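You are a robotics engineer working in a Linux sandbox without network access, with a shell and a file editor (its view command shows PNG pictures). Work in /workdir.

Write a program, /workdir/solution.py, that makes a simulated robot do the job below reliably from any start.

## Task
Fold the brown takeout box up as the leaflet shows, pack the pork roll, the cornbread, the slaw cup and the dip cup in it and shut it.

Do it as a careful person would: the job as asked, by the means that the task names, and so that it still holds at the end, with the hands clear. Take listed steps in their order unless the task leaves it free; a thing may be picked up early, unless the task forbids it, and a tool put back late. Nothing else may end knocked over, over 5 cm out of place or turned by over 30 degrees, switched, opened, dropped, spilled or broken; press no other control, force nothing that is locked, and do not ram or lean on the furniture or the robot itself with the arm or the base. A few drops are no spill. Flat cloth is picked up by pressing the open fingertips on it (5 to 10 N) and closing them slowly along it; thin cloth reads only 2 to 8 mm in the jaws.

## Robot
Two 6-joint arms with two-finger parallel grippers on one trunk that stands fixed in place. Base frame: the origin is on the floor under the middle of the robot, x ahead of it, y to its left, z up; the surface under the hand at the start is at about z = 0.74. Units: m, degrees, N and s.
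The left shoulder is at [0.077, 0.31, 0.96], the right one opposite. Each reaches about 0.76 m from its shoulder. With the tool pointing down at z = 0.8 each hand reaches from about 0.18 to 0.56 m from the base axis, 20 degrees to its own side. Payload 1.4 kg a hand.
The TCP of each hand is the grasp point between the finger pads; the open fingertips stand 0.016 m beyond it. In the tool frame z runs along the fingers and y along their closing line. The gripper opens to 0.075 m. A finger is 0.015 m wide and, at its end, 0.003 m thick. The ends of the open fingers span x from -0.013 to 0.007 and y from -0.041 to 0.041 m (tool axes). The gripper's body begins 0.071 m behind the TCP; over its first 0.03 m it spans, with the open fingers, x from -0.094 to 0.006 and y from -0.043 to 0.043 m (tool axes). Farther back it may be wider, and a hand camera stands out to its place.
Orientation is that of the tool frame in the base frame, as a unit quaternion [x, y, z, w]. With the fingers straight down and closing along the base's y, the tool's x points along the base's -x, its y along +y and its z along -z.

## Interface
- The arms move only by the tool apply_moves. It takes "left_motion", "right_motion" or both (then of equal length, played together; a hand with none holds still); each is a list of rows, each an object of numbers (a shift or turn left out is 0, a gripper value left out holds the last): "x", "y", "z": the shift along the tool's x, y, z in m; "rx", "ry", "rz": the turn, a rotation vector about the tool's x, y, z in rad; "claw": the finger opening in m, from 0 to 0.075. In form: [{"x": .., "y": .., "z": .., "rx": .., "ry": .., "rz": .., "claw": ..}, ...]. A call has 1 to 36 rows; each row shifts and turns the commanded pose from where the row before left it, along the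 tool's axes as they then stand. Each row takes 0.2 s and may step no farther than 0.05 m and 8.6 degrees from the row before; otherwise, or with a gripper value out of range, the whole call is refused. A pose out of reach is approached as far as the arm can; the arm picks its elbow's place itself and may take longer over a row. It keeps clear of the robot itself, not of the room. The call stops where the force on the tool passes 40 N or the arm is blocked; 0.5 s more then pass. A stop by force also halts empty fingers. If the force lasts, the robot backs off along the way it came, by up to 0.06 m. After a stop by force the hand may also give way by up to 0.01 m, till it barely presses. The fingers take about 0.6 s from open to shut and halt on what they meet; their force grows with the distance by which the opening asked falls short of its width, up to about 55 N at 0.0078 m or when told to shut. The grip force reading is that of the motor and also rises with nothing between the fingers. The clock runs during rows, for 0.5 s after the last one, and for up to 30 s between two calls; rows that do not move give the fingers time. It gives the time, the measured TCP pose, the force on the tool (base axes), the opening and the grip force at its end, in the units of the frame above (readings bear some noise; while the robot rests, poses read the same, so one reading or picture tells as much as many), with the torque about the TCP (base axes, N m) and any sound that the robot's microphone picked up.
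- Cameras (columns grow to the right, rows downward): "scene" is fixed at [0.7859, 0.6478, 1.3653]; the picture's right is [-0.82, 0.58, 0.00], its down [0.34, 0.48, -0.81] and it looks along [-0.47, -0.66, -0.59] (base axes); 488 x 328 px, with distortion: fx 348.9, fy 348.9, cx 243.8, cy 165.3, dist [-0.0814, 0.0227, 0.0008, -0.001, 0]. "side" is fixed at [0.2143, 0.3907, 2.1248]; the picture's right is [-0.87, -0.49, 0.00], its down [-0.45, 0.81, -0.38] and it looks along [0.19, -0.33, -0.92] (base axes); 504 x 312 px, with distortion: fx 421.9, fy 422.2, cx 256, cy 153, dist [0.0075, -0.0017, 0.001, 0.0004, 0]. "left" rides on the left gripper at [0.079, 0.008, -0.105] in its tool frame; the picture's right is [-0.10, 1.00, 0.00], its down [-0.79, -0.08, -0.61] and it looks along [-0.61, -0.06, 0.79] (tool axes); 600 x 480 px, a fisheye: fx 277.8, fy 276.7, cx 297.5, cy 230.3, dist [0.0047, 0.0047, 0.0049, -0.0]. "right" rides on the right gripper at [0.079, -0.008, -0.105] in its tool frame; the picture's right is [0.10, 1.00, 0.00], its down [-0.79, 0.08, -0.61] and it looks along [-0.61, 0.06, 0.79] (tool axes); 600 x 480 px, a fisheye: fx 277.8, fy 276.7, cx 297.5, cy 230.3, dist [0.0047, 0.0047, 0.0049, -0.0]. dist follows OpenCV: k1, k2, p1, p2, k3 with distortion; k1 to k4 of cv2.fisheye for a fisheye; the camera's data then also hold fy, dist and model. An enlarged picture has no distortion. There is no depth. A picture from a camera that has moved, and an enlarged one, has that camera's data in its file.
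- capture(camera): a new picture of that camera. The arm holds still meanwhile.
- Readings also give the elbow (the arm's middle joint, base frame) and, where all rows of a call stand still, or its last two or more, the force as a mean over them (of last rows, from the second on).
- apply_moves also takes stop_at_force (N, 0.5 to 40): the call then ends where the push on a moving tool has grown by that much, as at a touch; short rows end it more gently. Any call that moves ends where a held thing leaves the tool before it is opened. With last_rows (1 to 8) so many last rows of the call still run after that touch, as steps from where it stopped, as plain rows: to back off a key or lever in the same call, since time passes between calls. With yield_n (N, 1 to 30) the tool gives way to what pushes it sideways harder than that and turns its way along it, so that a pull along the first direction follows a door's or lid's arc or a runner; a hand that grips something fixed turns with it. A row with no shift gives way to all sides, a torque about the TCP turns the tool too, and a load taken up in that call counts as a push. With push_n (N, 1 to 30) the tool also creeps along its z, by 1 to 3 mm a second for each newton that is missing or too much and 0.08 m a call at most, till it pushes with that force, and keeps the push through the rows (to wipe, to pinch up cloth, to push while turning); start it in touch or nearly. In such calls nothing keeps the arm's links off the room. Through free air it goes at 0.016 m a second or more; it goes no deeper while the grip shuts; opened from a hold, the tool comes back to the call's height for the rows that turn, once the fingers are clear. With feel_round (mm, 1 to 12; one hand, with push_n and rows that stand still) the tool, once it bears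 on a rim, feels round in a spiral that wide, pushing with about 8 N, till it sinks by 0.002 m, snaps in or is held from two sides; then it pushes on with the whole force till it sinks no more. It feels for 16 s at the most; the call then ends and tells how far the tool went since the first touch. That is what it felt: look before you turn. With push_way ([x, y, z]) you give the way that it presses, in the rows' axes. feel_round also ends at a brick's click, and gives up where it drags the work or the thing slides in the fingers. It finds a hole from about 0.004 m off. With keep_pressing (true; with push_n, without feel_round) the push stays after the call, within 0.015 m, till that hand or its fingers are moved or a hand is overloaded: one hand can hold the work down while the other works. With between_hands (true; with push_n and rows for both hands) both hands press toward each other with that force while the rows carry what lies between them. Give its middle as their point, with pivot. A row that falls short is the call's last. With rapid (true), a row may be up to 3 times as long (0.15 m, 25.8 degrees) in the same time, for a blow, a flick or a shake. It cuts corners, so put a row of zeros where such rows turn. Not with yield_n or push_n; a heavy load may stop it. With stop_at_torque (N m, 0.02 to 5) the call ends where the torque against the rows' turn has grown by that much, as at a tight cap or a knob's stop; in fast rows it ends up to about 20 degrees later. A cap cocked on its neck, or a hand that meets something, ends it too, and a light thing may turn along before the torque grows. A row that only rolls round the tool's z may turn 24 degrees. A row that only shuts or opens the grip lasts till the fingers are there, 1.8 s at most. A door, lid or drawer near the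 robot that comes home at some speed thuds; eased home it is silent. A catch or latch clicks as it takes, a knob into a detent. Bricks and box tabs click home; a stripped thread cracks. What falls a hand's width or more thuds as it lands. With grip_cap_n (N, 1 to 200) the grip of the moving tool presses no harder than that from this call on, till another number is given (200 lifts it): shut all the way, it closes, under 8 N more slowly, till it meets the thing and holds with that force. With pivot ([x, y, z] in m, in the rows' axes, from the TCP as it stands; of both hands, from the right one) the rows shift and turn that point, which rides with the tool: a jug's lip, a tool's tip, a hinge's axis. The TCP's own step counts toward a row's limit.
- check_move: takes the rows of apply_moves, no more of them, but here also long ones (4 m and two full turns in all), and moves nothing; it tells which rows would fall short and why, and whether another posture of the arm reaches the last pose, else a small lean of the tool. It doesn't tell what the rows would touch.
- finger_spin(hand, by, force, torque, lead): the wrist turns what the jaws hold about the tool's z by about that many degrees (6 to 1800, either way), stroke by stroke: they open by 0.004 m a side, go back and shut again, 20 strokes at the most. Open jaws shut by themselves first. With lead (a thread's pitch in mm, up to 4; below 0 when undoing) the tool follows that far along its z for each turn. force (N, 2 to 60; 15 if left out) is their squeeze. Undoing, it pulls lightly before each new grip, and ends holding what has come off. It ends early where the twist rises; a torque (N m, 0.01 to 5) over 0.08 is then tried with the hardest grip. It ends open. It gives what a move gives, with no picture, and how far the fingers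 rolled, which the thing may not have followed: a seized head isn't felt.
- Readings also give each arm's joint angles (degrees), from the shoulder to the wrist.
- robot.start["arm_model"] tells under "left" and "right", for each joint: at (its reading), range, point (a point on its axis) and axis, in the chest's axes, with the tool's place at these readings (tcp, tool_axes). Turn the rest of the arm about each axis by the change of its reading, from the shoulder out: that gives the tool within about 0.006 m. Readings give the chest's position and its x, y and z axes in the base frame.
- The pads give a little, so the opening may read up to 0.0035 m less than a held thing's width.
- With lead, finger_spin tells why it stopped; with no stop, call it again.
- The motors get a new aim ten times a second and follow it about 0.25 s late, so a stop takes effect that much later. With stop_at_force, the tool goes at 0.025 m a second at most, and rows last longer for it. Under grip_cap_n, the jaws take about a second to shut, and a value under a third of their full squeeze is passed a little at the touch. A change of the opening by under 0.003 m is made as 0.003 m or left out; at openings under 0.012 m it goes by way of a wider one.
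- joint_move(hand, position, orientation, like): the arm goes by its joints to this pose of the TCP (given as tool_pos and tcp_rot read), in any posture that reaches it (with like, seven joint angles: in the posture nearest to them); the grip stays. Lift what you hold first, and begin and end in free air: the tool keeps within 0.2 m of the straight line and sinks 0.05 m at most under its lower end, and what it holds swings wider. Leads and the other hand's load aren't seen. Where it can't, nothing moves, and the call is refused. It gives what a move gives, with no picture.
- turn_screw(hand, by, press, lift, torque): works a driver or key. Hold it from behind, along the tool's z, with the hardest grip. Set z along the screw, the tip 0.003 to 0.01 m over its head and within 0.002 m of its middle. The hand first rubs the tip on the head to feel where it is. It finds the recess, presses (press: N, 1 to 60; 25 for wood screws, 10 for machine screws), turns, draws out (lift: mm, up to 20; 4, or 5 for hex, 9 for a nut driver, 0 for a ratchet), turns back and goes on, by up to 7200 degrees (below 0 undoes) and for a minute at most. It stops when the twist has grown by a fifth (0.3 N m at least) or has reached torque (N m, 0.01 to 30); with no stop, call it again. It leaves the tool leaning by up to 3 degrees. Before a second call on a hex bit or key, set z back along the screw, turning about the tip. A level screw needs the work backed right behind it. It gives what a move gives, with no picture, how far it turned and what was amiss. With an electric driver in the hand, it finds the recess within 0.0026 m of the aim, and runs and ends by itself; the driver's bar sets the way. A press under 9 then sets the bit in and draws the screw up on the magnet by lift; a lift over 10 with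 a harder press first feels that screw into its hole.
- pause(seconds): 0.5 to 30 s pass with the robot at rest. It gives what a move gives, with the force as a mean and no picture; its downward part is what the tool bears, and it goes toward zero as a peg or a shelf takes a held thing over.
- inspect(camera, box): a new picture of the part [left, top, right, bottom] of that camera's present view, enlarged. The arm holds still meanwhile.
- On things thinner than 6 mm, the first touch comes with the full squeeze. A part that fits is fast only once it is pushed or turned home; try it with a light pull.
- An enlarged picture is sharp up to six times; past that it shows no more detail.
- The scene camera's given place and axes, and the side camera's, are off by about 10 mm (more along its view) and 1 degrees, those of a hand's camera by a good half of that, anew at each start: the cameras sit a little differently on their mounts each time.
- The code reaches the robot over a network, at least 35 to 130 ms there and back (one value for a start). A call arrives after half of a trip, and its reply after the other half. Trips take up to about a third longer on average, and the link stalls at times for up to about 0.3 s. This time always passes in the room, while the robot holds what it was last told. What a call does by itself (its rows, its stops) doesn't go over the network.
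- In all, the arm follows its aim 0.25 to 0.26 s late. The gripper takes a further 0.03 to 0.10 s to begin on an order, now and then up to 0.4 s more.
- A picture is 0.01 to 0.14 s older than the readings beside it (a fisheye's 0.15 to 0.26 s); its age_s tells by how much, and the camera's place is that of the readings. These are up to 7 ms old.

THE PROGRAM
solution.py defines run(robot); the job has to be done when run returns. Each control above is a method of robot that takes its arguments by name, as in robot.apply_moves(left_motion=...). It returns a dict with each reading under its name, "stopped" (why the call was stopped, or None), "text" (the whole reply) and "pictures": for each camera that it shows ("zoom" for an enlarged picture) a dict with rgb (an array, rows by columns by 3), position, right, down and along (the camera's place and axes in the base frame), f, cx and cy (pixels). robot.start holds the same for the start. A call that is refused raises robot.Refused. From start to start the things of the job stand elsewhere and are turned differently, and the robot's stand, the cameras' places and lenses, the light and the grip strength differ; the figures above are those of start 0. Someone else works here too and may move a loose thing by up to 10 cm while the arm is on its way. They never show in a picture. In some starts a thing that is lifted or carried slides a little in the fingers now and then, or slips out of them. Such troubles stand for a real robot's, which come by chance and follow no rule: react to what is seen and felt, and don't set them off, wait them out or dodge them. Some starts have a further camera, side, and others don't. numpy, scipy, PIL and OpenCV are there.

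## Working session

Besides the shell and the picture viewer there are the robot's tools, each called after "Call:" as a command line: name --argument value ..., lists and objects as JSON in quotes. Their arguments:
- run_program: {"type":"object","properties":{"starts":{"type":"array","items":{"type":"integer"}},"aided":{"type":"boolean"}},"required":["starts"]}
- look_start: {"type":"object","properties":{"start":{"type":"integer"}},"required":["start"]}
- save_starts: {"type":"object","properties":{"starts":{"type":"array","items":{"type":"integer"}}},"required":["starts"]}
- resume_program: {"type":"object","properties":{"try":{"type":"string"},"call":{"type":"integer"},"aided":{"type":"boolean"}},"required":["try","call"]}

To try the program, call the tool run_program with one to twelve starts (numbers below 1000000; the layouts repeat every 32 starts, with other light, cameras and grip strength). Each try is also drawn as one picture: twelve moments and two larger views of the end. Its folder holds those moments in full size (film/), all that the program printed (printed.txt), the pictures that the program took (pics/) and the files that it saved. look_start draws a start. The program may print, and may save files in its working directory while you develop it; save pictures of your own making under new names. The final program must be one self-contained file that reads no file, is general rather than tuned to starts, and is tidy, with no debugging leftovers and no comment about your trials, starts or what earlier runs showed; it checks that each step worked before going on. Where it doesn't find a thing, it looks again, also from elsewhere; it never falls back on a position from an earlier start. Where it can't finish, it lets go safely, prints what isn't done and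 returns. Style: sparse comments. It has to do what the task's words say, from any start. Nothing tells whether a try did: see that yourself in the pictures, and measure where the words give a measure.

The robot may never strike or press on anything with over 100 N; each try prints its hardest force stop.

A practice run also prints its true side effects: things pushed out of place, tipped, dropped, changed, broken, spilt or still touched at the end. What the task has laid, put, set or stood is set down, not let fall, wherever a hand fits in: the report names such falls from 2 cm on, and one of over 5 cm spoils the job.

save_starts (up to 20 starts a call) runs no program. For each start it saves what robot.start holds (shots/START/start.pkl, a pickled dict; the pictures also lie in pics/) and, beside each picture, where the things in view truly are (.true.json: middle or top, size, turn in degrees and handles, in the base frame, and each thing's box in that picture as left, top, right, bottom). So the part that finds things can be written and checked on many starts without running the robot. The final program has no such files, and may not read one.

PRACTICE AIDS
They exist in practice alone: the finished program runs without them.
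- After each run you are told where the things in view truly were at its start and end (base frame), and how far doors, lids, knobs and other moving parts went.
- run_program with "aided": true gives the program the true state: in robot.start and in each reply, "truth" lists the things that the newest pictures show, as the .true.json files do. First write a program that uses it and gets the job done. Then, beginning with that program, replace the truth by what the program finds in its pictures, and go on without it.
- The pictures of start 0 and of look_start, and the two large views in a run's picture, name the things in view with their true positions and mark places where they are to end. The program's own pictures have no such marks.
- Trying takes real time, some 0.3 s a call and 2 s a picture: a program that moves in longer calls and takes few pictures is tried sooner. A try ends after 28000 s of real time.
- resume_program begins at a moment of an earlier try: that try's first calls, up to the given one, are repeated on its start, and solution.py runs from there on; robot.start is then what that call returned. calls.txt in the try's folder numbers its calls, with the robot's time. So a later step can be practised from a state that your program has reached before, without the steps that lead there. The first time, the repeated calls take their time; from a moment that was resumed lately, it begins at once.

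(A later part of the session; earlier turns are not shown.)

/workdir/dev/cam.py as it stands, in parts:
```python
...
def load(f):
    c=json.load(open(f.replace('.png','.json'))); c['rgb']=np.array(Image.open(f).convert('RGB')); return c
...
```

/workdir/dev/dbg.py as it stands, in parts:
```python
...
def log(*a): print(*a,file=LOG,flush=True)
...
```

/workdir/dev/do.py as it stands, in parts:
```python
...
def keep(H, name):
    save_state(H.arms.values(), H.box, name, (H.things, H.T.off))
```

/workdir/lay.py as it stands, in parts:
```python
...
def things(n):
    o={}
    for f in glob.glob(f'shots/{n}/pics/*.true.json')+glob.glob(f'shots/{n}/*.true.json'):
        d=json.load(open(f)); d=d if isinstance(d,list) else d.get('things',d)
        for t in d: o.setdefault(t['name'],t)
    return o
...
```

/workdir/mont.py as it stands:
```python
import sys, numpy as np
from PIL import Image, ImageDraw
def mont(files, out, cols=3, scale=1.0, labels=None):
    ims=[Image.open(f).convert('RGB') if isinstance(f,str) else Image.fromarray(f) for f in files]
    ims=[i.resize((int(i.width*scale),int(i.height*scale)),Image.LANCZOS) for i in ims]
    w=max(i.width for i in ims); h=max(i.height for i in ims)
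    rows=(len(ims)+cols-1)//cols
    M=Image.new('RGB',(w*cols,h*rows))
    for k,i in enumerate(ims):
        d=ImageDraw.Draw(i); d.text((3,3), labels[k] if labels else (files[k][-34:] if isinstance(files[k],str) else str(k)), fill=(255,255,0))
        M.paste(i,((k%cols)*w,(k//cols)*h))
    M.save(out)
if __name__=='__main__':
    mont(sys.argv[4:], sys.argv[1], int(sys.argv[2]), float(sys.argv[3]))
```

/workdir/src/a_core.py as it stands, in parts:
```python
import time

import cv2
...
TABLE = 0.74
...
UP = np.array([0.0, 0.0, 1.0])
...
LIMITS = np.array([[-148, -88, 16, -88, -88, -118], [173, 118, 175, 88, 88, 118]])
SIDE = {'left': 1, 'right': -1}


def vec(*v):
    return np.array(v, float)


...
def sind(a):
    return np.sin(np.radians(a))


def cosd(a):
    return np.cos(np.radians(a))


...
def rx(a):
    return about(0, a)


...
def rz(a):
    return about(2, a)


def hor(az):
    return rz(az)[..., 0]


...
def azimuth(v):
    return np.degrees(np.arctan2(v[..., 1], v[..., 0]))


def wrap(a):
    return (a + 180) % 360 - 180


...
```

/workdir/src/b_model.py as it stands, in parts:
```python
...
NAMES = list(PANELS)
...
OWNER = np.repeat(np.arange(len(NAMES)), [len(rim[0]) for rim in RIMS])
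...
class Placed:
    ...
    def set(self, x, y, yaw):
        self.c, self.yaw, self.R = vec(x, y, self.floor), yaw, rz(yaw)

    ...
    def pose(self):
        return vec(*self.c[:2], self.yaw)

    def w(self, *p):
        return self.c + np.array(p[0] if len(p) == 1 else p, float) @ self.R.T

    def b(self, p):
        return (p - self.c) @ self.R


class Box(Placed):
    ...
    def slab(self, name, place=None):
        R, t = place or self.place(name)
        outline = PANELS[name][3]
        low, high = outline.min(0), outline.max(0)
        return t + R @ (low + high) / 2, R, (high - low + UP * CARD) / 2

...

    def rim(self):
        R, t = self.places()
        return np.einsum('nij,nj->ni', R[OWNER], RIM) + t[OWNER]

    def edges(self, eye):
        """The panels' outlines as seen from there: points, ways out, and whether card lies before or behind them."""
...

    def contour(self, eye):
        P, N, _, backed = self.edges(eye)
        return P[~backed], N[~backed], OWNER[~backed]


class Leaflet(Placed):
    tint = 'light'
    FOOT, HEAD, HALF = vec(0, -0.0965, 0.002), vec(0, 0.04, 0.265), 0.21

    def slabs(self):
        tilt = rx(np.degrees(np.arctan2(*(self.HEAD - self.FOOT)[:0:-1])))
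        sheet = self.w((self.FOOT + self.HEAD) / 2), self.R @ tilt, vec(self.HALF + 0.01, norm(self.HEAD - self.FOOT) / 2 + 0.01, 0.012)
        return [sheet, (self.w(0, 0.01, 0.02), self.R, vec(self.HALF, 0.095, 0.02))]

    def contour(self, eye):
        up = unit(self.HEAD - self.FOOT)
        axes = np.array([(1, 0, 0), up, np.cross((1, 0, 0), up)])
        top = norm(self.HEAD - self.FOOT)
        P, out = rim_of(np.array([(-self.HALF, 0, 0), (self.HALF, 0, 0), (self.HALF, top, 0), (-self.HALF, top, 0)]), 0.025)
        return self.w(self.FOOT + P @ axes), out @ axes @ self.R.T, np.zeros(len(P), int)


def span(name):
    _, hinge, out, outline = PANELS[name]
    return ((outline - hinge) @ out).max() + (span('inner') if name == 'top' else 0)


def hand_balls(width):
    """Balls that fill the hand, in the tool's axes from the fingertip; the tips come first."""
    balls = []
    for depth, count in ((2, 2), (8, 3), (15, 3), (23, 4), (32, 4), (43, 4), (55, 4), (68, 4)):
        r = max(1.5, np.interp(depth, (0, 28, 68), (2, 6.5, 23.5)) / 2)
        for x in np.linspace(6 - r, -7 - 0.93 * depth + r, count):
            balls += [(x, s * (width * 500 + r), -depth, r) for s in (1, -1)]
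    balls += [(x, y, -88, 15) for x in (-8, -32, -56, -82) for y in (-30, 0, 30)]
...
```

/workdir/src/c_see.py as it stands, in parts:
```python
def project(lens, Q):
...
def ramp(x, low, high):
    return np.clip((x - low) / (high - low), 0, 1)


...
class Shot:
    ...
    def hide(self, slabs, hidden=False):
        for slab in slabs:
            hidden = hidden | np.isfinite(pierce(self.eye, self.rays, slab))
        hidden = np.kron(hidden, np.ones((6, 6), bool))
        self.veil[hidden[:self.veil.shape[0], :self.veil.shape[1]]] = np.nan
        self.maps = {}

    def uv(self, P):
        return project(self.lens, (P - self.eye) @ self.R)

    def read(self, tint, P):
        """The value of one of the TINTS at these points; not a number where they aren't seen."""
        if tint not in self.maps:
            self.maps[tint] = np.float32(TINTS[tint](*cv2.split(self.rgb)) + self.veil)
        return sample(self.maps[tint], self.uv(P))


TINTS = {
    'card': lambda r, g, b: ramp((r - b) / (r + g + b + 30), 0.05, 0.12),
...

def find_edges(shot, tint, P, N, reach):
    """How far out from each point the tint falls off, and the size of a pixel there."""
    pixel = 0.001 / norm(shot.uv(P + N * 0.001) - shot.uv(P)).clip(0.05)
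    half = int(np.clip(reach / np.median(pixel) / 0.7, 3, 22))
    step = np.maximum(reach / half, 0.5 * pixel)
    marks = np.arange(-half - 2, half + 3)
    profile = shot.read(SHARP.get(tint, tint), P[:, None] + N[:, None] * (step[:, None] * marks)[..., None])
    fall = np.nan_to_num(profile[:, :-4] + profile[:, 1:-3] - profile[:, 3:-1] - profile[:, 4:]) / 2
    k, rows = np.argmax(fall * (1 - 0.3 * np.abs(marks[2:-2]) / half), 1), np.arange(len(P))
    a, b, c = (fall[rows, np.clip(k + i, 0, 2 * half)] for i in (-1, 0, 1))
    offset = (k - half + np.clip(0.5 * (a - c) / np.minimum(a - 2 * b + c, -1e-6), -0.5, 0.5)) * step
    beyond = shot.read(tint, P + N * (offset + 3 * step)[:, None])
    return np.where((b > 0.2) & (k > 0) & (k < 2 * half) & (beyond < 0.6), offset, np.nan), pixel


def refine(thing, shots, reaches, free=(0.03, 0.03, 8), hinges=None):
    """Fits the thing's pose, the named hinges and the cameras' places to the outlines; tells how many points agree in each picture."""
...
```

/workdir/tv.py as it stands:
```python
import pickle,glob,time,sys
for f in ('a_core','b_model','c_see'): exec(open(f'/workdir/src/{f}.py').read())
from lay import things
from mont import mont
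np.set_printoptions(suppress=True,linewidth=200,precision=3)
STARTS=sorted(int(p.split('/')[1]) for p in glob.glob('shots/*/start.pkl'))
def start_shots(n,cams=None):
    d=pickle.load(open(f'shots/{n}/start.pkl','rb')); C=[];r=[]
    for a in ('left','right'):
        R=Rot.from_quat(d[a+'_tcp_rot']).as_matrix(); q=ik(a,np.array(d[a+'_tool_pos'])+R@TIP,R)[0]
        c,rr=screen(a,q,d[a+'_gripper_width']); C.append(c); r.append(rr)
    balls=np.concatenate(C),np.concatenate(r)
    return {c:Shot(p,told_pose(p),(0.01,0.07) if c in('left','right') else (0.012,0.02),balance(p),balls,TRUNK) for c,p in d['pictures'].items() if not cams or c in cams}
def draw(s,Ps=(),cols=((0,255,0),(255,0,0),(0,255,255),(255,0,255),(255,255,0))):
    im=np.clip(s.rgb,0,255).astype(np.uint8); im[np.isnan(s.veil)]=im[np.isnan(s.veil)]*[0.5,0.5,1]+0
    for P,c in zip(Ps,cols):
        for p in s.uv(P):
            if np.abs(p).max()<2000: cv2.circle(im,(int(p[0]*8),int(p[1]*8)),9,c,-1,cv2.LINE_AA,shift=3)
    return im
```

View /workdir/m.png

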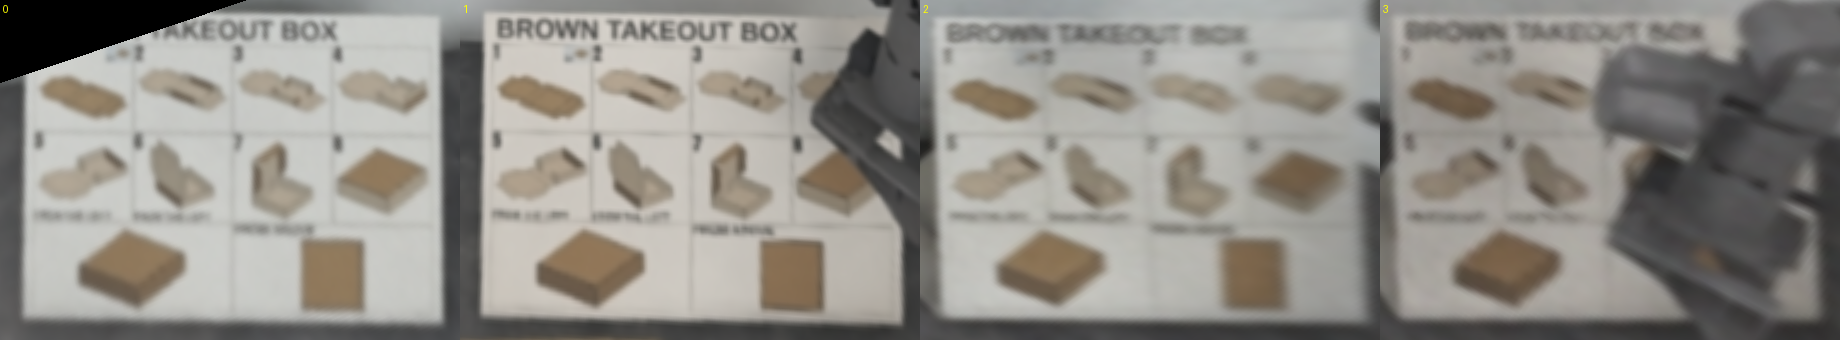

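```bash
cd /workdir && python3 - <<'E'
s=open('src/b_model.py').read()
a=s.index('    def contour(self, eye):\n        P, N, _, backed'); b=s.index('def span(name):')
s=s[:a]+'''    def contour(self, eye):
        P, N, _, backed = self.edges(eye)
        return P[~backed], N[~backed], OWNER[~backed]

    def marks(self, eye, gap):
        """Tints, the points where they should show or not, and the weights of these."""
        P, N, _ = self.contour(eye if self.slabs() else self.c + 100 * UP)
        P, N = (a[::len(a) // (30 if gap > 0.03 else 60) + 1] for a in (P, N))
        N = N * gap * np.resize([0.5, 1.4, 0.9], (len(N), 1))
        return [('card', P - N, 1.2), ('card', P + N, -0.8)]


class Leaflet(Placed):
    FOOT, HALF, HEIGHT, TILT = vec(0, -0.0965, 0.002), 0.21, 0.297, rx(62.5)
    DRAWINGS = (-0.098, 0.052, 0.025), (0.102, 0.045, 0.022), (0.152, 0.143, 0.015), (-0.148, 0.222, 0.01)

    def sheet(self, u, v):
        return self.w(self.FOOT + np.stack(np.broadcast_arrays(u, v, 0), -1) @ self.TILT.T)

    def slabs(self):
        sheet = self.sheet(0, self.HEIGHT / 2), self.R @ self.TILT, vec(self.HALF + 0.01, self.HEIGHT / 2 + 0.01, 0.012)
        return [sheet, (self.w(0, 0.01, 0.01), self.R, vec(self.HALF, 0.095, 0.01))]

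    def marks(self, eye, gap):
        def border(out, top):
            u, v = np.linspace(-0.19, 0.19, 10), np.linspace(0.02, top, 5)
            return np.r_[self.sheet(u, -out), self.sheet(self.HALF + out, v), self.sheet(-self.HALF - out, v)]

        brown = [self.sheet(u + r * cosd(a), v + r * sind(a)) for u, v, r in self.DRAWINGS for a in (45, 135, 225, 315)]
        white = self.sheet(*np.meshgrid((-0.18, -0.02, 0.04, 0.17), (0.03, 0.07))).reshape(-1, 3)
        return [('paper', np.r_[border(-min(gap, 0.015), 0.28), white], 1), ('paper', border(gap, 0.1), -0.7), ('card', np.array(brown), 1.5)]


'''+s[b:]
open('src/b_model.py','w').write(s)
s=open('src/c_see.py').read()
a=s.index('TINTS = {'); b=s.index('def find_edges')
s=s[:a]+'''def card(r, g, b):
    return ramp((r - b) / (r + g + b + 30), 0.05, 0.12)


TINTS = {
    'card': card,
    'warmth': lambda r, g, b: (r - b) / 40,
    'paper': lambda r, g, b: ramp(b / np.percentile(g[::8, ::8], 25).clip(45, 95), 1.15, 1.7) * (1 - card(r, g, b)),
    'light': lambda r, g, b: np.log(r + g + b + 30),
}
SHARP = {'card': 'warmth'}


def locate(thing, shots, spread, gaps, count=2000):
    """Moves the thing to where its marks fit the pictures best, within the spread; tells how well they fit and how many are seen."""
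    rng = np.random.default_rng(1)
    poses = thing.pose + rng.uniform(-1, 1, (count, 3)) * spread
    poses[0], spread = thing.pose, vec(*spread) * 2.5 / count ** (1 / 3)
    for gap in gaps:
        score, seen = 0, 1e-9
        turns, places = np.float32(rz(-poses[:, 2])), np.float32(poses * [1, 1, 0] + UP * thing.floor)[:, None]
        for shot in shots:
            for tint, P, weight in thing.marks(shot.eye, gap):
                values = shot.read(tint, np.float32(thing.b(P)) @ turns + places)
                score, seen = score + weight * np.nansum(2 * values - 1, 1), seen + abs(weight) * np.isfinite(values).sum(1)
        best = np.argsort(-score)[:30]
        thing.set(*poses[best[0]])
        poses = poses[best[(rng.uniform(size=400) ** 2 * 30).astype(int)]] + rng.normal(size=(400, 3)) * spread
        poses[0], spread = thing.pose, spread / 2
    return score[best[0]] / seen[best[0]], seen[best[0]]


'''+s[b:]
s=s.replace("return project(self.lens, (P - self.eye) @ self.R)","return project(self.lens, (P - self.eye.astype(P.dtype)) @ self.R.astype(P.dtype))")
s+='''

def find_blank(shots):
    """The flat blank, with the cameras' places fitted to it; None if it isn't seen."""
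    rough = Box(0.45, 0, 0)
    locate(rough, shots, (0.3, 0.5, 180), (0.04, 0.035, 0.025), 9000)
    tries = []
    for box in (rough, Box(*rough.w(0, 0.15, 0)[:2], rough.yaw + 180)):
        copies = [copy.copy(shot) for shot in shots]
        locate(box, copies, (0.06, 0.06, 10), (0.025, 0.02, 0.015), 600)
        tries.append((refine(box, copies, (0.04, 0.025, 0.015, 0.008, 0.004, 0.002)).sum(), box, copies))
    (worse, *_), (count, box, copies) = sorted(tries, key=lambda t: t[0])
    shots[:] = copies
    print('   blank', count, worse)  #D
    return box if count > 100 and count > 1.2 * worse else None
'''
open('src/c_see.py','w').write(s)
s=open('src/a_core.py').read().replace('import time\n','import copy\nimport time  #D\n'); open('src/a_core.py','w').write(s)
E
cat > t.py <<'E'
exec(open('tv.py').read())
import io,contextlib
ims=[]; out={}
for n in STARTS:
  line=str(n)
  for cams in (None,('scene','left','right')):
    S=start_shots(n,cams); o=things(n); b=o['brown takeout box']; shots=list(S.values())
    t=time.time(); f=io.StringIO()
    with contextlib.redirect_stdout(f): B=find_blank(shots)
    t1=time.time()
    if B is None: line+=' NONE'+f.getvalue().strip(); continue
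    e=B.pose-[*b['centre'][:2],b['yaw']]
    L=Leaflet(0.6,0,B.yaw+90); g=locate(L,shots,(0.4,0.7,180),(0.04,0.03,0.02,0.012,0.008),15000); t3=time.time()
    line+=' | %s %.0f %.0f %.1f leaf %.2f %d (%.3f %.3f %.0f) %.1f %.1f'%(f.getvalue().strip()[6:],*(e[:2]*1000),wrap(e[2]),*g,*L.pose[:2],wrap(L.yaw),t1-t,t3-t1)
  print(line)
E
python3 t.py
```

```text
0 | 484 237 -3 3 0.1 leaf 0.85 182 (0.636 -0.465 -132) 1.3 1.0 | 371 199 -5 3 -0.0 leaf 0.85 142 (0.631 -0.466 -131) 0.7 0.6
1 | 299 158 6 -5 0.6 leaf 0.87 185 (0.550 -0.376 -130) 1.1 0.8 | 224 124 8 -6 0.7 leaf 0.87 121 (0.554 -0.373 -131) 0.8 0.6
2 | 521 223 0 -5 0.1 leaf 0.94 194 (0.711 -0.365 -99) 1.2 0.8 | 398 179 1 -5 0.3 leaf 0.95 130 (0.709 -0.366 -98) 0.7 0.5
3 | 371 183 -3 0 -0.4 leaf 0.83 170 (0.621 -0.393 -135) 1.0 0.6 | 320 159 -3 -0 -0.3 leaf 0.78 123 (0.621 -0.394 -135) 0.6 0.4
4 | 455 243 -1 4 0.3 leaf 0.90 210 (0.575 -0.304 -133) 0.8 0.6 | 332 175 -1 3 0.3 leaf 0.91 144 (0.574 -0.303 -132) 0.8 0.5
5 | 481 258 -2 6 -0.3 leaf 0.87 178 (0.723 -0.267 -94) 1.0 0.9 | 383 200 -3 7 -0.2 leaf 0.82 115 (0.719 -0.268 -94) 0.8 0.6
6 | 477 232 2 -4 -0.1 leaf 0.84 194 (0.537 -0.434 -139) 1.1 0.8 | 342 166 3 -2 0.1 leaf 0.82 138 (0.541 -0.432 -139) 0.8 0.5
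7 | 387 186 9 -9 0.8 leaf 0.85 183 (0.631 -0.394 -133) 1.1 0.8 | 296 150 11 -8 0.8 leaf 0.84 136 (0.631 -0.393 -133) 0.8 0.5
8 | 516 246 -3 -3 0.1 leaf 0.93 169 (0.474 -0.408 -132) 0.9 0.6 | 362 183 -3 -2 0.2 leaf 0.90 109 (0.472 -0.407 -131) 0.6 0.5
9 | 619 279 4 -0 -0.2 leaf 0.88 178 (0.732 0.018 -93) 1.3 0.9 | 471 194 3 -0 -0.4 leaf 0.84 114 (0.731 0.019 -94) 1.0 0.6
10 | 463 226 0 -4 0.7 leaf 0.88 215 (0.587 -0.349 -132) 1.0 0.7 | 319 147 3 -5 0.9 leaf 0.92 151 (0.591 -0.345 -132) 0.6 0.5
11 | 474 229 1 -0 0.2 leaf 0.90 214 (0.557 -0.395 -146) 0.8 0.6 | 331 173 2 -0 0.5 leaf 0.89 149 (0.559 -0.394 -144) 0.6 0.4
12 | 391 180 -0 3 -0.3 leaf 0.91 199 (0.598 -0.318 -140) 1.1 0.8 | 293 141 1 2 -0.2 leaf 0.91 141 (0.601 -0.318 -140) 0.6 0.7
13 | 456 242 -1 7 -0.4 leaf 0.83 199 (0.728 -0.166 -86) 1.0 0.7 | 355 174 1 7 -0.4 leaf 0.81 135 (0.730 -0.166 -86) 0.8 0.5
14 | 424 199 4 3 -0.2 leaf 0.81 205 (0.540 -0.351 -139) 0.9 0.8 | 349 158 5 4 0.1 leaf 0.82 148 (0.542 -0.349 -138) 0.8 0.6
15 | 387 227 -2 3 -0.6 leaf 0.85 198 (0.517 -0.424 -134) 1.2 0.9 | 297 170 -1 4 -0.5 leaf 0.92 132 (0.519 -0.419 -133) 0.8 0.5
16 | 602 222 3 -1 -0.0 leaf 0.87 204 (0.601 -0.276 -130) 1.0 0.6 | 453 175 5 0 0.2 leaf 0.85 143 (0.600 -0.276 -130) 0.6 0.6
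17 | 526 250 5 3 0.7 leaf 0.66 208 (0.764 -0.216 -94) 1.2 0.9 | 383 176 6 2 0.8 leaf 0.53 144 (0.762 -0.217 -95) 0.8 0.5
18 | 559 239 7 0 0.5 leaf 0.94 191 (0.846 -0.119 -96) 1.0 0.7 | 413 184 9 -1 0.5 leaf 0.93 130 (0.845 -0.122 -95) 0.7 0.5
19 | 519 268 -6 -1 -0.5 leaf 0.90 195 (0.780 -0.204 -95) 1.1 0.7 | 395 194 -6 -3 -0.6 leaf 0.89 130 (0.778 -0.204 -94) 0.7 0.5
20 | 496 215 0 2 -0.0 leaf 0.79 195 (0.694 -0.294 -128) 1.0 0.7 | 368 166 -1 3 -0.0 leaf 0.74 130 (0.694 -0.292 -128) 0.7 0.5
21 | 593 276 -5 7 0.8 leaf 0.94 192 (0.817 -0.207 -101) 1.0 0.8 | 468 219 -4 7 0.7 leaf 0.95 128 (0.819 -0.205 -101) 0.6 0.5
22 | 386 196 -12 6 -0.7 leaf 0.50 137 (0.402 -0.482 -128) 0.9 0.6 | 310 142 -13 4 -0.7 leaf 0.51 115 (0.400 -0.489 -129) 0.7 0.6
23 | 551 283 -2 -4 -0.3 leaf 0.18 178 (0.352 -0.285 -131) 1.0 0.7 | 397 196 -2 -6 -0.4 leaf 0.81 132 (0.699 -0.371 -84) 0.6 0.5
24 | 372 182 1 4 -0.0 leaf 0.89 132 (0.435 -0.430 -141) 1.1 0.8 | 289 139 -0 5 -0.2 leaf 0.91 116 (0.430 -0.423 -141) 0.7 0.5
25 | 420 205 -4 2 -0.6 leaf 0.87 165 (0.549 -0.445 -124) 0.9 0.7 | 297 181 -6 -0 -0.6 leaf 0.85 127 (0.547 -0.445 -126) 0.7 0.5
26 | 507 203 3 4 0.2 leaf 0.71 195 (0.726 -0.280 -91) 0.9 0.6 | 341 137 3 3 0.3 leaf 0.69 131 (0.726 -0.281 -91) 0.6 0.5
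27 | 404 202 1 8 0.1 leaf 0.87 182 (0.541 -0.446 -133) 1.0 0.7 | 336 156 1 8 0.3 leaf 0.86 134 (0.542 -0.443 -132) 0.6 0.4
28 | 256 185 -4 -3 -0.4 leaf 0.78 109 (0.478 -0.432 -131) 0.8 0.6 | 240 145 -8 2 -0.8 leaf 0.86 93 (0.471 -0.425 -133) 0.6 0.5
29 | 361 212 -2 2 0.5 leaf 0.86 173 (0.476 -0.496 -142) 0.8 0.6 | 246 129 -4 2 0.5 leaf 0.86 123 (0.473 -0.492 -142) 0.6 0.5
30 | 589 270 -0 -2 -0.5 leaf 0.94 186 (0.861 -0.297 -89) 0.8 0.6 | 476 220 1 -2 -0.3 leaf 0.93 121 (0.863 -0.296 -89) 0.6 0.4
32 | 440 243 -1 7 0.0 leaf 0.79 185 (0.637 -0.467 -132) 0.8 0.6 | 330 154 -3 7 -0.1 leaf 0.81 122 (0.633 -0.458 -132) 0.6 0.4
33 | 352 198 14 2 0.7 leaf 0.89 209 (0.557 -0.367 -130) 0.8 0.6 | 272 154 16 1 0.8 leaf 0.89 152 (0.559 -0.365 -130) 0.6 0.5
34 | 547 271 -0 -1 0.5 leaf 0.92 207 (0.708 -0.357 -99) 0.8 0.6 | 417 188 1 -3 0.6 leaf 0.93 152 (0.712 -0.359 -98) 0.8 0.5
35 | 364 195 -4 3 -0.1 leaf 0.90 186 (0.622 -0.385 -134) 0.8 0.6 | 284 157 -3 4 0.2 leaf 0.90 140 (0.624 -0.382 -134) 0.6 0.4
36 | 418 197 -7 2 0.3 leaf 0.83 200 (0.568 -0.310 -132) 0.8 0.6 | 283 143 -9 1 0.0 leaf 0.83 136 (0.566 -0.311 -132) 0.6 0.4
37 | 536 248 -11 3 -0.8 leaf 0.84 195 (0.712 -0.274 -94) 0.8 0.6 | 394 179 -12 1 -1.0 leaf 0.88 131 (0.710 -0.280 -94) 0.6 0.4
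38 | 488 278 -1 -3 -0.4 leaf 0.85 206 (0.532 -0.437 -140) 1.4 1.0 | 368 192 -1 -2 -0.4 leaf 0.86 142 (0.531 -0.433 -139) 0.8 0.5
39 | 436 225 5 3 0.4 leaf 0.87 224 (0.621 -0.386 -133) 0.8 0.6 | 332 163 7 2 0.7 leaf 0.91 156 (0.626 -0.383 -132) 0.6 0.4
40 | 435 186 -2 2 0.5 leaf 0.89 171 (0.476 -0.401 -132) 1.1 0.8 | 411 172 -2 4 0.1 leaf 0.87 144 (0.475 -0.395 -132) 0.9 0.6
41 | 588 246 3 4 -0.2 leaf 0.72 160 (0.729 0.024 -93) 0.9 0.6 | 485 202 3 3 -0.3 leaf 0.63 99 (0.730 0.020 -94) 0.6 0.4
49 | 530 260 5 0 0.4 leaf 0.88 213 (0.765 -0.222 -95) 0.8 0.6 | 422 193 7 -2 0.4 leaf 0.86 147 (0.767 -0.221 -95) 0.6 0.4
63 | 484 248 5 -1 -0.3 leaf 0.87 202 (0.601 -0.337 -151) 0.8 0.6 | 353 192 8 -1 -0.1 leaf 0.86 148 (0.603 -0.337 -150) 0.5 0.4
64 | 455 222 -2 1 0.0 leaf 0.87 191 (0.635 -0.472 -132) 0.8 0.7 | 351 165 -2 -0 -0.1 leaf 0.88 127 (0.633 -0.470 -132) 0.6 0.4
95 | 478 231 0 -0 -0.5 leaf 0.88 201 (0.597 -0.335 -151) 0.7 0.6 | 348 177 1 -1 -0.7 leaf 0.88 136 (0.596 -0.335 -151) 0.6 0.4
1017 | 418 187 -5 -2 -0.7 leaf 0.88 181 (0.547 -0.448 -126) 0.7 0.6 | 357 152 -7 -2 -0.7 leaf 0.86 146 (0.545 -0.450 -126) 0.6 0.4
2000 | 576 242 9 3 0.1 leaf 0.88 208 (0.607 -0.271 -131) 0.8 0.6 | 427 160 12 4 0.3 leaf 0.88 144 (0.612 -0.268 -130) 0.7 0.4
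```

```bash
cd /workdir && python3 - <<'E'
s=open('src/c_see.py').read()
s=s.replace("    rng = np.random.default_rng(1)\n","").replace("rng.","RANDOM.")
s+='''

def find_leaflet(shots):
    for _ in range(3):
        leaflet = Leaflet(0.6, 0, 0)
        fit, seen = locate(leaflet, shots, (0.4, 0.7, 180), (0.04, 0.03, 0.02, 0.012, 0.008), 15000)
        if fit > 0.45 and seen > 40:
            return leaflet
    return None


def find_table(shots, box):
    """The table's edges are the straight steps from dark to light round the blank."""
    def steps(azimuths, reach):
        out, along = hor(azimuths)[:, None, None], hor(azimuths + 90)[:, None, None]
        P = np.float32(box.c + out * reach[..., None, None] + along * np.arange(-0.6, 0.61, 0.04)[:, None])
        total = 0
        for shot, dark in zip(shots, darks):
            below = np.float32(((shot.eye - P) * out).sum(-1) > 0)[..., None] * np.float32(UP * 0.02)
            light = shot.read('light', P - below)
            total = total + np.nansum(np.clip((light[:, 2:] - light[:, :-2]) / 0.3, -1, 1) * (light[:, :-2] < dark + 0.6), -1)
        return total.max(1), np.take_along_axis(reach + 0 * azimuths[:, None], total.argmax(1)[:, None] + 1, 1)[:, 0]

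    P, N, _ = box.contour(box.c + 100 * UP)
    darks = [np.nanmedian(np.r_[shot.read('light', P + N * 0.015), 5.4]) for shot in shots]
    strength, reach = (a.reshape(4, -1) for a in steps(np.arange(0, 360, 2.0), np.arange(0.06, 0.8, 0.012)[None]))
    k = np.argmax(strength.sum(0))
    sides = np.nonzero(strength[:, k] > 8)[0]
    turns = np.arange(-2, 2.1, 0.25)
    fine = [steps(2 * k + 90 * side + turns, reach[side, k] + np.arange(-0.03, 0.031, 0.003)[None]) for side in sides]
    if not fine:
        return None
    i = np.argmax(sum(f[0] for f in fine))
    outs = hor(2 * k + 90 * sides + turns[i])
    print('   table', strength[:, k].round(), azimuth(outs).round(1), [f[1][i].round(3) for f in fine])  #D
    return Table(outs, outs @ box.c + [f[1][i] for f in fine])
'''
open('src/c_see.py','w').write(s)
s=open('src/a_core.py').read().replace("SIDE = {'left': 1, 'right': -1}\n","SIDE = {'left': 1, 'right': -1}\nRANDOM = np.random.default_rng(1)\n"); open('src/a_core.py','w').write(s)
s=open('src/b_model.py').read()
s=s.replace("def span(name):",'''class Table:
    def __init__(self, outs, reaches):
        self.outs, self.reaches = outs, reaches

    def inside(self, P):
        """How far the points lie within the table's edges."""
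        return (self.reaches - P @ self.outs.T).min(-1)


def span(name):''')
s=s.replace('''    def rim(self):''','''    def shape(self):
        return [self.slab(name, place) for name, place in zip(NAMES, zip(*self.places()))]

    def rim(self):''')
open('src/b_model.py','w').write(s)
E
cat > t.py <<'E'
exec(open('tv.py').read())
import io,contextlib
ims=[]; out={}; keep={}
for n in STARTS:
  line=str(n)
  for cams in (('scene','left','right'),None):
    S=start_shots(n,cams); o=things(n); shots=list(S.values())
    with contextlib.redirect_stdout(io.StringIO()): B=find_blank(shots)
    L=find_leaflet(shots); f=io.StringIO(); t=time.time()
    for s in shots: s.hide(L.slabs())
    with contextlib.redirect_stdout(f): T=find_table(shots,B)
    line+=' | '+f.getvalue().strip()[6:].replace('np.float64','')+' %.1f'%(time.time()-t)
  print(line)
  keep[n]=(B.pose,L.pose,T.outs,T.reaches,[(s.eye,s.R) for s in shots])
  g=np.stack(np.meshgrid(np.arange(0,1.2,0.004),np.arange(-1,1,0.004),TABLE),-1).reshape(-1,3); g=g[np.abs(T.inside(g))<0.001][::3]
  if n<31: ims.append(draw(shots[0],[g]))
pickle.dump(keep,open('found.pkl','wb'))
mont(ims[:30],'m.png',6,0.7,[str(n) for n in STARTS])
E
python3 t.py | cut -c1-190 | head -34
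```

```text
0 | [ 7. 26.  5.  8.] [134.8] [(0.207)] 0.5 | [15. 40. 14. 25.] [  45.  135. -135.  -45.] [(0.576), (0.207), (0.666), (0.489)] 0.4
1 | [10. 23.  8. 20.] [  45.5  135.5 -134.5  -44.5] [(0.402), (0.174), (0.636), (0.522)] 0.3 | [21. 33.  8. 19.] [ 45.2 135.2 -44.8] [(0.606), (0.174), (0.522)] 0.3
2 | [12. 28. 23.  6.] [ -0.2  89.8 179.8] [(0.474), (0.543), (0.219)] 0.2 | [24. 37. 28.  8.] [ -0.2  89.8 179.8 -90.2] [(0.474), (0.543), (0.219), (0.696)] 0.4
3 | [ 7. 18. 12.  8.] [ 135.2 -134.8] [(0.144), (0.636)] 0.2 | [11. 17. 16. 20.] [  45.  135. -135.  -45.] [(0.603), (0.147), (0.636), (0.549)] 0.4
4 | [12. 39.  4. 20.] [ 45.2 135.2 -44.8] [(0.6), (0.231), (0.465)] 0.3 | [29. 51.  5. 40.] [ 45. 135. -45.] [(0.6), (0.231), (0.465)] 0.4
5 | [18. 25. 28. 22.] [   0.2   90.2 -179.8  -89.8] [(0.516), (0.624), (0.183), (0.618)] 0.3 | [24. 25. 38. 28.] [   0.2   90.2 -179.8  -89.8] [(0.513), (0.624), (0.183), (0.618)] 0.3
6 | [ 9. 40.  9. 15.] [  45.2  135.2 -134.8  -44.8] [(0.708), (0.18), (0.645), (0.513)] 0.3 | [20. 46. 21. 15.] [  45.  135. -135.  -45.] [(0.594), (0.18), (0.648), (0.513)] 0.4
7 | [ 7. 25.  4. 18.] [135.5 -44.5] [(0.171), (0.525)] 0.3 | [18. 38. 15. 27.] [  45.5  135.5 -134.5  -44.5] [(0.567), (0.171), (0.681), (0.525)] 0.3
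8 | [ 9. 30.  7. 29.] [ 44.8 134.8 -45.2] [(0.531), (0.21), (0.483)] 0.3 | [19. 43.  7. 41.] [ 44.8 134.8 -45.2] [(0.528), (0.213), (0.486)] 0.3
9 | [10. 24. 60. 18.] [ -0.5  89.5 179.5 -90.5] [(0.477), (0.585), (0.219), (0.651)] 0.3 | [24. 31. 70. 28.] [ -0.2  89.8 179.8 -90.2] [(0.477), (0.585), (0.219), (0.657)] 0.3
10 | [10. 36.  2. 14.] [ 45.5 135.5 -44.5] [(0.606), (0.195), (0.501)] 0.4 | [23. 49. 11. 22.] [  45.2  135.2 -134.8  -44.8] [(0.606), (0.195), (0.639), (0.519)] 0.3
11 | [ 8. 26.  3. 14.] [ 45.2 135.2 -44.8] [(0.318), (0.177), (0.516)] 0.3 | [10. 30.  4. 25.] [ 45. 135. -45.] [(0.57), (0.177), (0.519)] 0.4
12 | [ 9. 16.  7.  8.] [ 40.5 130.5] [(0.45), (0.18)] 0.2 | [15. 20. 14.  9.] [  45.  135. -135.  -45.] [(0.597), (0.144), (0.642), (0.093)] 0.4
13 | [15. 21. 15.  8.] [ -0.2  89.8 179.8 -90.2] [(0.546), (0.612), (0.15), (0.624)] 0.3 | [31. 39. 32. 22.] [ -0.2  89.8 179.8 -90.2] [(0.546), (0.612), (0.147), (0.627)] 0.4
14 | [ 7. 36. 12. 23.] [ 135. -135.  -45.] [(0.183), (0.66), (0.525)] 0.3 | [14. 49. 17. 36.] [  44.8  134.8 -135.2  -45.2] [(0.582), (0.183), (0.657), (0.513)] 0.4
15 | [ 9. 29.  2. 12.] [ 44.8 134.8 -45.2] [(0.282), (0.198), (0.498)] 0.3 | [23. 41.  3. 32.] [ 45. 135. -45.] [(0.6), (0.195), (0.516)] 0.3
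16 | [14. 44.  3. 17.] [ 45.5 135.5 -44.5] [(0.477), (0.165), (0.531)] 0.2 | [17. 51.  5. 27.] [ 45.2 135.2 -44.8] [(0.477), (0.165), (0.531)] 0.3
17 | [16. 21. 30.  8.] [  0.  90. 180. -90.] [(0.513), (0.534), (0.183), (0.702)] 0.3 | [16. 35. 41.  8.] [   0.2   90.2 -179.8  -89.8] [(0.513), (0.534), (0.183), (0.699)] 0.4
18 | [12. 28. 22. 11.] [   0.2   90.2 -179.8  -89.8] [(0.567), (0.582), (0.129), (0.654)] 0.3 | [17. 45. 39. 23.] [   0.2   90.2 -179.8  -89.8] [(0.567), (0.582), (0.129), (0.654)] 0.4
19 | [17. 22. 21.  9.] [ -0.5  89.5 179.5 -90.5] [(0.468), (0.615), (0.225), (0.624)] 0.3 | [26. 33. 40. 21.] [ -0.5  89.5 179.5 -90.5] [(0.471), (0.615), (0.225), (0.627)] 0.3
20 | [19. 38.  2. 24.] [ 44.8 134.8 -45.2] [(0.609), (0.165), (0.531)] 0.2 | [29. 45.  2. 29.] [ 44.8 134.8 -45.2] [(0.612), (0.165), (0.534)] 0.3
21 | [18. 23. 26. 14.] [   0.2   90.2 -179.8  -89.8] [(0.54), (0.606), (0.153), (0.636)] 0.2 | [24. 33. 44. 24.] [   0.2   90.2 -179.8  -89.8] [(0.543), (0.606), (0.153), (0.636)] 0.4
22 | [ 7. 24.  5.  3.] [134.2] [(0.174)] 0.2 | [16. 34.  6. 21.] [ 44.2 134.2 -45.8] [(0.552), (0.174), (0.513)] 0.4
23 | [13. 30. 20. 14.] [ -0.2  89.8 179.8 -90.2] [(0.528), (0.603), (0.165), (0.645)] 0.3 | [34. 38. 27. 30.] [  0.  90. 180. -90.] [(0.531), (0.603), (0.165), (0.642)] 0.4
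24 | [13. 26.  0. 13.] [ 44.2 134.2 -45.8] [(0.312), (0.174), (0.522)] 0.3 | [21. 30.  2. 20.] [ 45. 135. -45.] [(0.591), (0.171), (0.522)] 0.3
25 | [17. 36.  2. 19.] [ 44.8 134.8 -45.2] [(0.579), (0.177), (0.516)] 0.3 | [33. 51.  4. 29.] [ 45. 135. -45.] [(0.579), (0.177), (0.516)] 0.3
26 | [18. 31. 18.  7.] [ -0.2  89.8 179.8] [(0.474), (0.591), (0.219)] 0.2 | [29. 40. 29. 12.] [ -0.2  89.8 179.8 -90.2] [(0.477), (0.591), (0.219), (0.651)] 0.4
27 | [13. 27.  3.  5.] [ 45.2 135.2] [(0.465), (0.225)] 0.3 | [30. 33. 14. 10.] [  45.2  135.2 -134.8  -44.8] [(0.468), (0.225), (0.771), (0.471)] 0.4
28 | [10. 24.  6. 20.] [ 44.5 134.5 -45.5] [(0.591), (0.174), (0.522)] 0.2 | [20. 25. 20. 28.] [  44.8  134.8 -135.2  -45.2] [(0.588), (0.174), (0.654), (0.519)] 0.4
29 | [10. 25.  1. 10.] [ 45.2 135.2 -44.8] [(0.324), (0.174), (0.516)] 0.3 | [22. 42.  2. 39.] [ 45. 135. -45.] [(0.63), (0.177), (0.516)] 0.4
30 | [ 9. 25. 41. 13.] [ -0.2  89.8 179.8 -90.2] [(0.498), (0.537), (0.195), (0.699)] 0.2 | [11. 37. 59. 16.] [  0.  90. 180. -90.] [(0.501), (0.537), (0.192), (0.702)] 0.3
32 | [10. 31.  7. 15.] [ 44.8 134.8 -45.2] [(0.348), (0.207), (0.486)] 0.2 | [18. 40. 12. 30.] [  44.8  134.8 -135.2  -45.2] [(0.576), (0.207), (0.666), (0.489)] 0.4
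33 | [14. 34.  4. 13.] [ 45.5 135.5 -44.5] [(0.606), (0.174), (0.519)] 0.2 | [26. 48.  4. 12.] [ 45.2 135.2 -44.8] [(0.606), (0.174), (0.519)] 0.4
34 | [11. 23.  8.  7.] [-0.5 89.5] [(0.465), (0.543)] 0.3 | [13. 25. 20.  7.] [   0.2   90.2 -179.8] [(0.474), (0.543), (0.219)] 0.4
```

View /workdir/m.png

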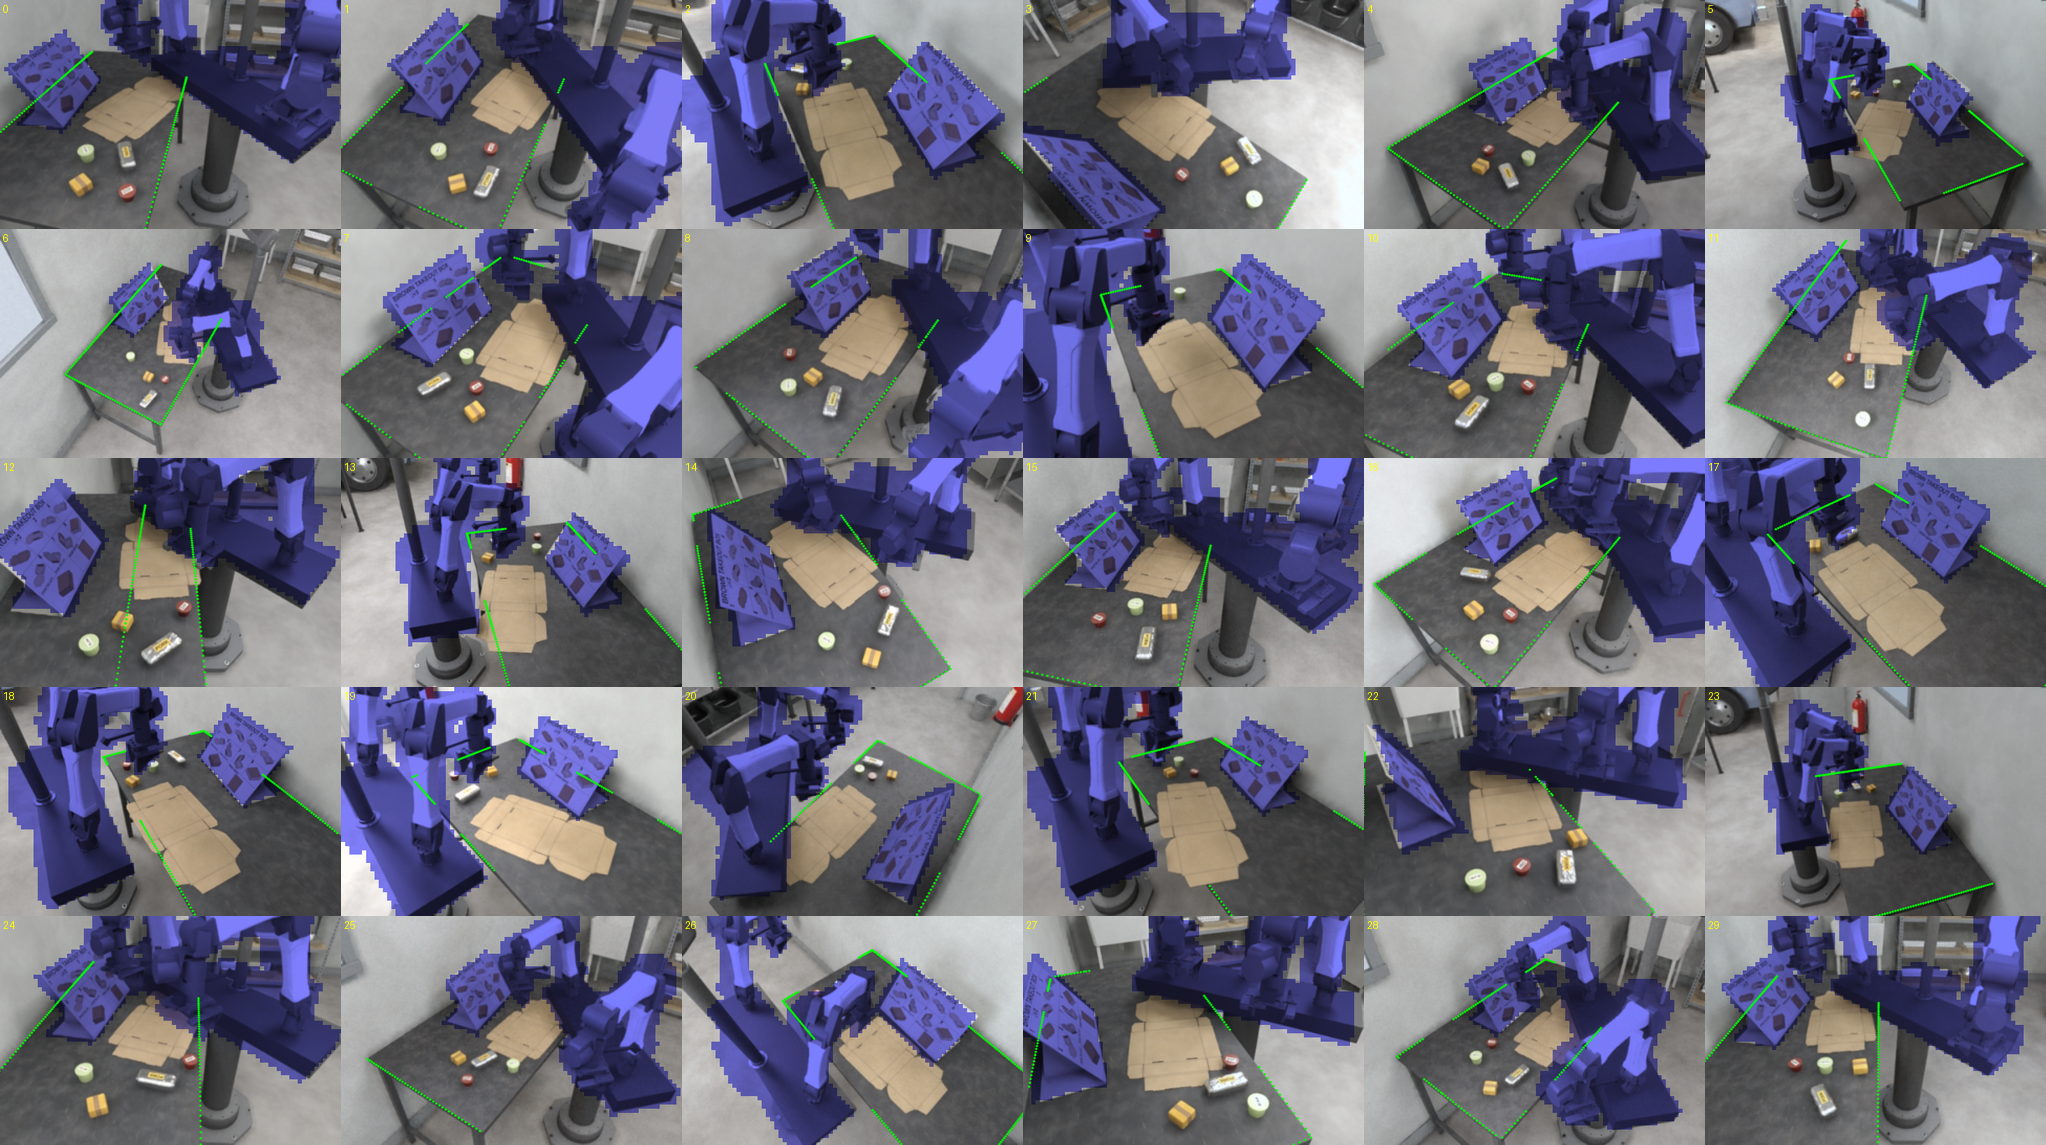

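```bash
cd /workdir && cat > t.py <<'E'
exec(open('tv.py').read())
K=pickle.load(open('found.pkl','rb')); LAY={}
rows=[]
for n in list(range(31))+[63]:
    b,l,outs,reach,_=K[n]; i=np.argmin(np.abs(wrap(azimuth(outs)-157))); a=round(azimuth(outs[i])%360/45)*45; out=hor(a); u=hor(a-90)
    v0=-(reach[i]-outs[i]@[*b[:2],0]+out@[*b[:2],0]); L=Leaflet(*l); f=L.sheet(np.array([-0.21,0.21]),0); o=things(n)
    F={k:(*o[k]['centre'][:2],o[k]['yaw']) for k in ('pork roll','cornbread','slaw cup','dip cup') if k in o}
    j=np.argmin(np.abs(wrap(azimuth(outs)-a+90)))
    LAY[n%32]=dict(box=b,leaflet=l,outs=np.array([out,u,-out]),reach=np.array([-v0,reach[j],v0+0.7]),foods=F)
    uv=lambda p:'(%3.0f %3.0f)'%(100*(p[0]*u[0]+p[1]*u[1]),-100*(p[0]*out[0]+p[1]*out[1]))
    rows.append((a,v0,'%2d az %d edge v %.3f end u %.2f | leaflet %s %s | box %s %.0f | %s'%(n%32,a,v0,reach[j],uv(f[0]),uv(f[1]),uv(b),b[2]%360,' '.join(uv(p) for p in F.values()))))
for r in sorted(rows): print(r[2])
pickle.dump(LAY,open('layouts.pkl','wb'))
E
python3 t.py
```

```text
22 az 135 edge v 0.117 end u 0.67 | leaflet ( 14  51) (-28  55) | box ( 12  29) 122 | ( 46  28) ( 37  18) ( 39  52) ( 40  39)
27 az 135 edge v 0.126 end u 0.62 | leaflet ( 27  59) (-15  61) | box ( 16  35) 123 | ( 40  27) ( 45  42) ( 50  22) ( 32  21)
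 4 az 135 edge v 0.127 end u 0.83 | leaflet ( 40  52) ( -2  53) | box ( 23  36) 133 | ( 65  26) ( 67  39) ( 53  26) ( 59  43)
12 az 135 edge v 0.128 end u 0.72 | leaflet ( 42  57) ( -0  53) | box ( 13  27) 141 | ( 54  25) ( 44  37) ( 53  46) ( 39  18)
 8 az 135 edge v 0.129 end u 0.72 | leaflet ( 25  51) (-16  54) | box ( 19  34) 140 | ( 53  25) ( 49  38) ( 58  42) ( 46  54)
24 az 135 edge v 0.130 end u 0.72 | leaflet ( 22  54) (-19  49) | box ( 13  30) 120 | ( 42  27) ( 53  42) ( 41  50) ( 33  17)
28 az 135 edge v 0.130 end u 0.67 | leaflet ( 24  53) (-18  56) | box (  8  30) 137 | ( 41  27) ( 53  32) ( 45  49) ( 33  50)
11 az 135 edge v 0.131 end u 0.77 | leaflet ( 34  62) ( -7  54) | box ( 20  31) 149 | ( 49  28) ( 54  42) ( 67  25) ( 42  40)
14 az 135 edge v 0.131 end u 0.73 | leaflet ( 35  55) ( -7  52) | box ( 15  31) 150 | ( 49  23) ( 58  35) ( 46  46) ( 37  18)
16 az 135 edge v 0.132 end u 0.83 | leaflet ( 43  51) (  1  54) | box ( 35  30) 131 | ( 54  50) ( 67  37) ( 73  23) ( 61  25)
 6 az 135 edge v 0.133 end u 0.77 | leaflet ( 29  61) (-13  57) | box ( 17  31) 159 | ( 68  27) ( 55  34) ( 47  52) ( 52  24)
 1 az 135 edge v 0.137 end u 0.67 | leaflet ( 33  54) ( -9  57) | box (  7  31) 127 | ( 51  23) ( 56  32) ( 47  45) ( 39  28)
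31 az 135 edge v 0.139 end u 0.77 | leaflet ( 42  63) (  1  51) | box ( 17  29) 155 | ( 68  32) ( 49  42) ( 51  21) ( 41  18)
25 az 135 edge v 0.177 end u 0.72 | leaflet ( 27  57) (-15  64) | box ( 14  35) 135 | ( 44  40) ( 49  50) ( 40  27) ( 57  38)
15 az 135 edge v 0.178 end u 0.67 | leaflet ( 27  57) (-15  57) | box (  7  37) 128 | ( 52  31) ( 37  27) ( 37  40) ( 45  50)
20 az 135 edge v 0.178 end u 0.82 | leaflet ( 48  58) (  6  63) | box ( 21  34) 131 | ( 62  28) ( 61  42) ( 52  25) ( 53  34)
29 az 135 edge v 0.179 end u 0.67 | leaflet ( 21  62) (-21  57) | box (  4  36) 143 | ( 50  36) ( 34  25) ( 34  38) ( 34  49)
 3 az 135 edge v 0.180 end u 0.72 | leaflet ( 37  62) ( -5  62) | box ( 12  33) 138 | ( 49  24) ( 47  34) ( 61  39) ( 35  48)
10 az 135 edge v 0.183 end u 0.67 | leaflet ( 38  55) ( -4  58) | box (  6  38) 150 | ( 49  39) ( 42  49) ( 35  39) ( 33  28)
 7 az 135 edge v 0.193 end u 0.67 | leaflet ( 37  62) ( -5  63) | box ( 11  36) 144 | ( 45  52) ( 46  34) ( 28  51) ( 38  39)
 0 az 135 edge v 0.226 end u 0.72 | leaflet ( 32  67) (-10  70) | box ( 15  43) 112 | ( 44  36) ( 59  46) ( 46  50) ( 59  31)
23 az 180 edge v 0.179 end u 0.37 | leaflet (-17  58) (-59  63) | box (-23  34) 169 | ( 13  43) (  6  53) (  6  30) ( 25  50)
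 2 az 180 edge v 0.182 end u 0.37 | leaflet (-15  64) (-56  58) | box (-18  40) 170 | ( 21  32) (  6  30) ( 14  56) ( 18  42)
19 az 180 edge v 0.224 end u 0.33 | leaflet (  2  70) (-40  67) | box (-29  45) 202 | (  1  37) (  9  57) ( 17  51) ( 17  40)
 5 az 180 edge v 0.226 end u 0.42 | leaflet ( -5  64) (-47  61) | box (-20  41) 143 | ( 27  38) ( 11  32) ( 13  64) (  7  46)
13 az 180 edge v 0.229 end u 0.43 | leaflet (  4  62) (-38  65) | box (-18  38) 163 | ( 21  38) (  9  30) ( 11  59) ( 25  64)
 9 az 180 edge v 0.234 end u 0.67 | leaflet ( 23  65) (-19  63) | box (  9  45) 183 | ( 49  35) ( 35  33) ( 47  58) ( 36  42)
26 az 180 edge v 0.234 end u 0.33 | leaflet ( -7  63) (-49  62) | box (-26  45) 184 | ( 17  56) ( 10  45) (  0  41) ( 23  41)
17 az 180 edge v 0.234 end u 0.32 | leaflet ( -0  68) (-42  65) | box (-21  42) 176 | (  4  50) (  7  35) ( 19  58) ( 21  46)
21 az 180 edge v 0.274 end u 0.38 | leaflet (  2  76) (-39  68) | box (-23  43) 159 | ( 25  47) (  7  47) ( 14  57) ( -1  58)
30 az 180 edge v 0.281 end u 0.37 | leaflet ( -9  76) (-51  77) | box (-17  47) 155 | ( 20  50) (  8  38) (  9  61) ( 16  37)
18 az 180 edge v 0.287 end u 0.37 | leaflet ( 10  77) (-32  73) | box (-21  42) 182 | ( 14  63) (  6  34) ( 12  48) ( 20  36)
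```

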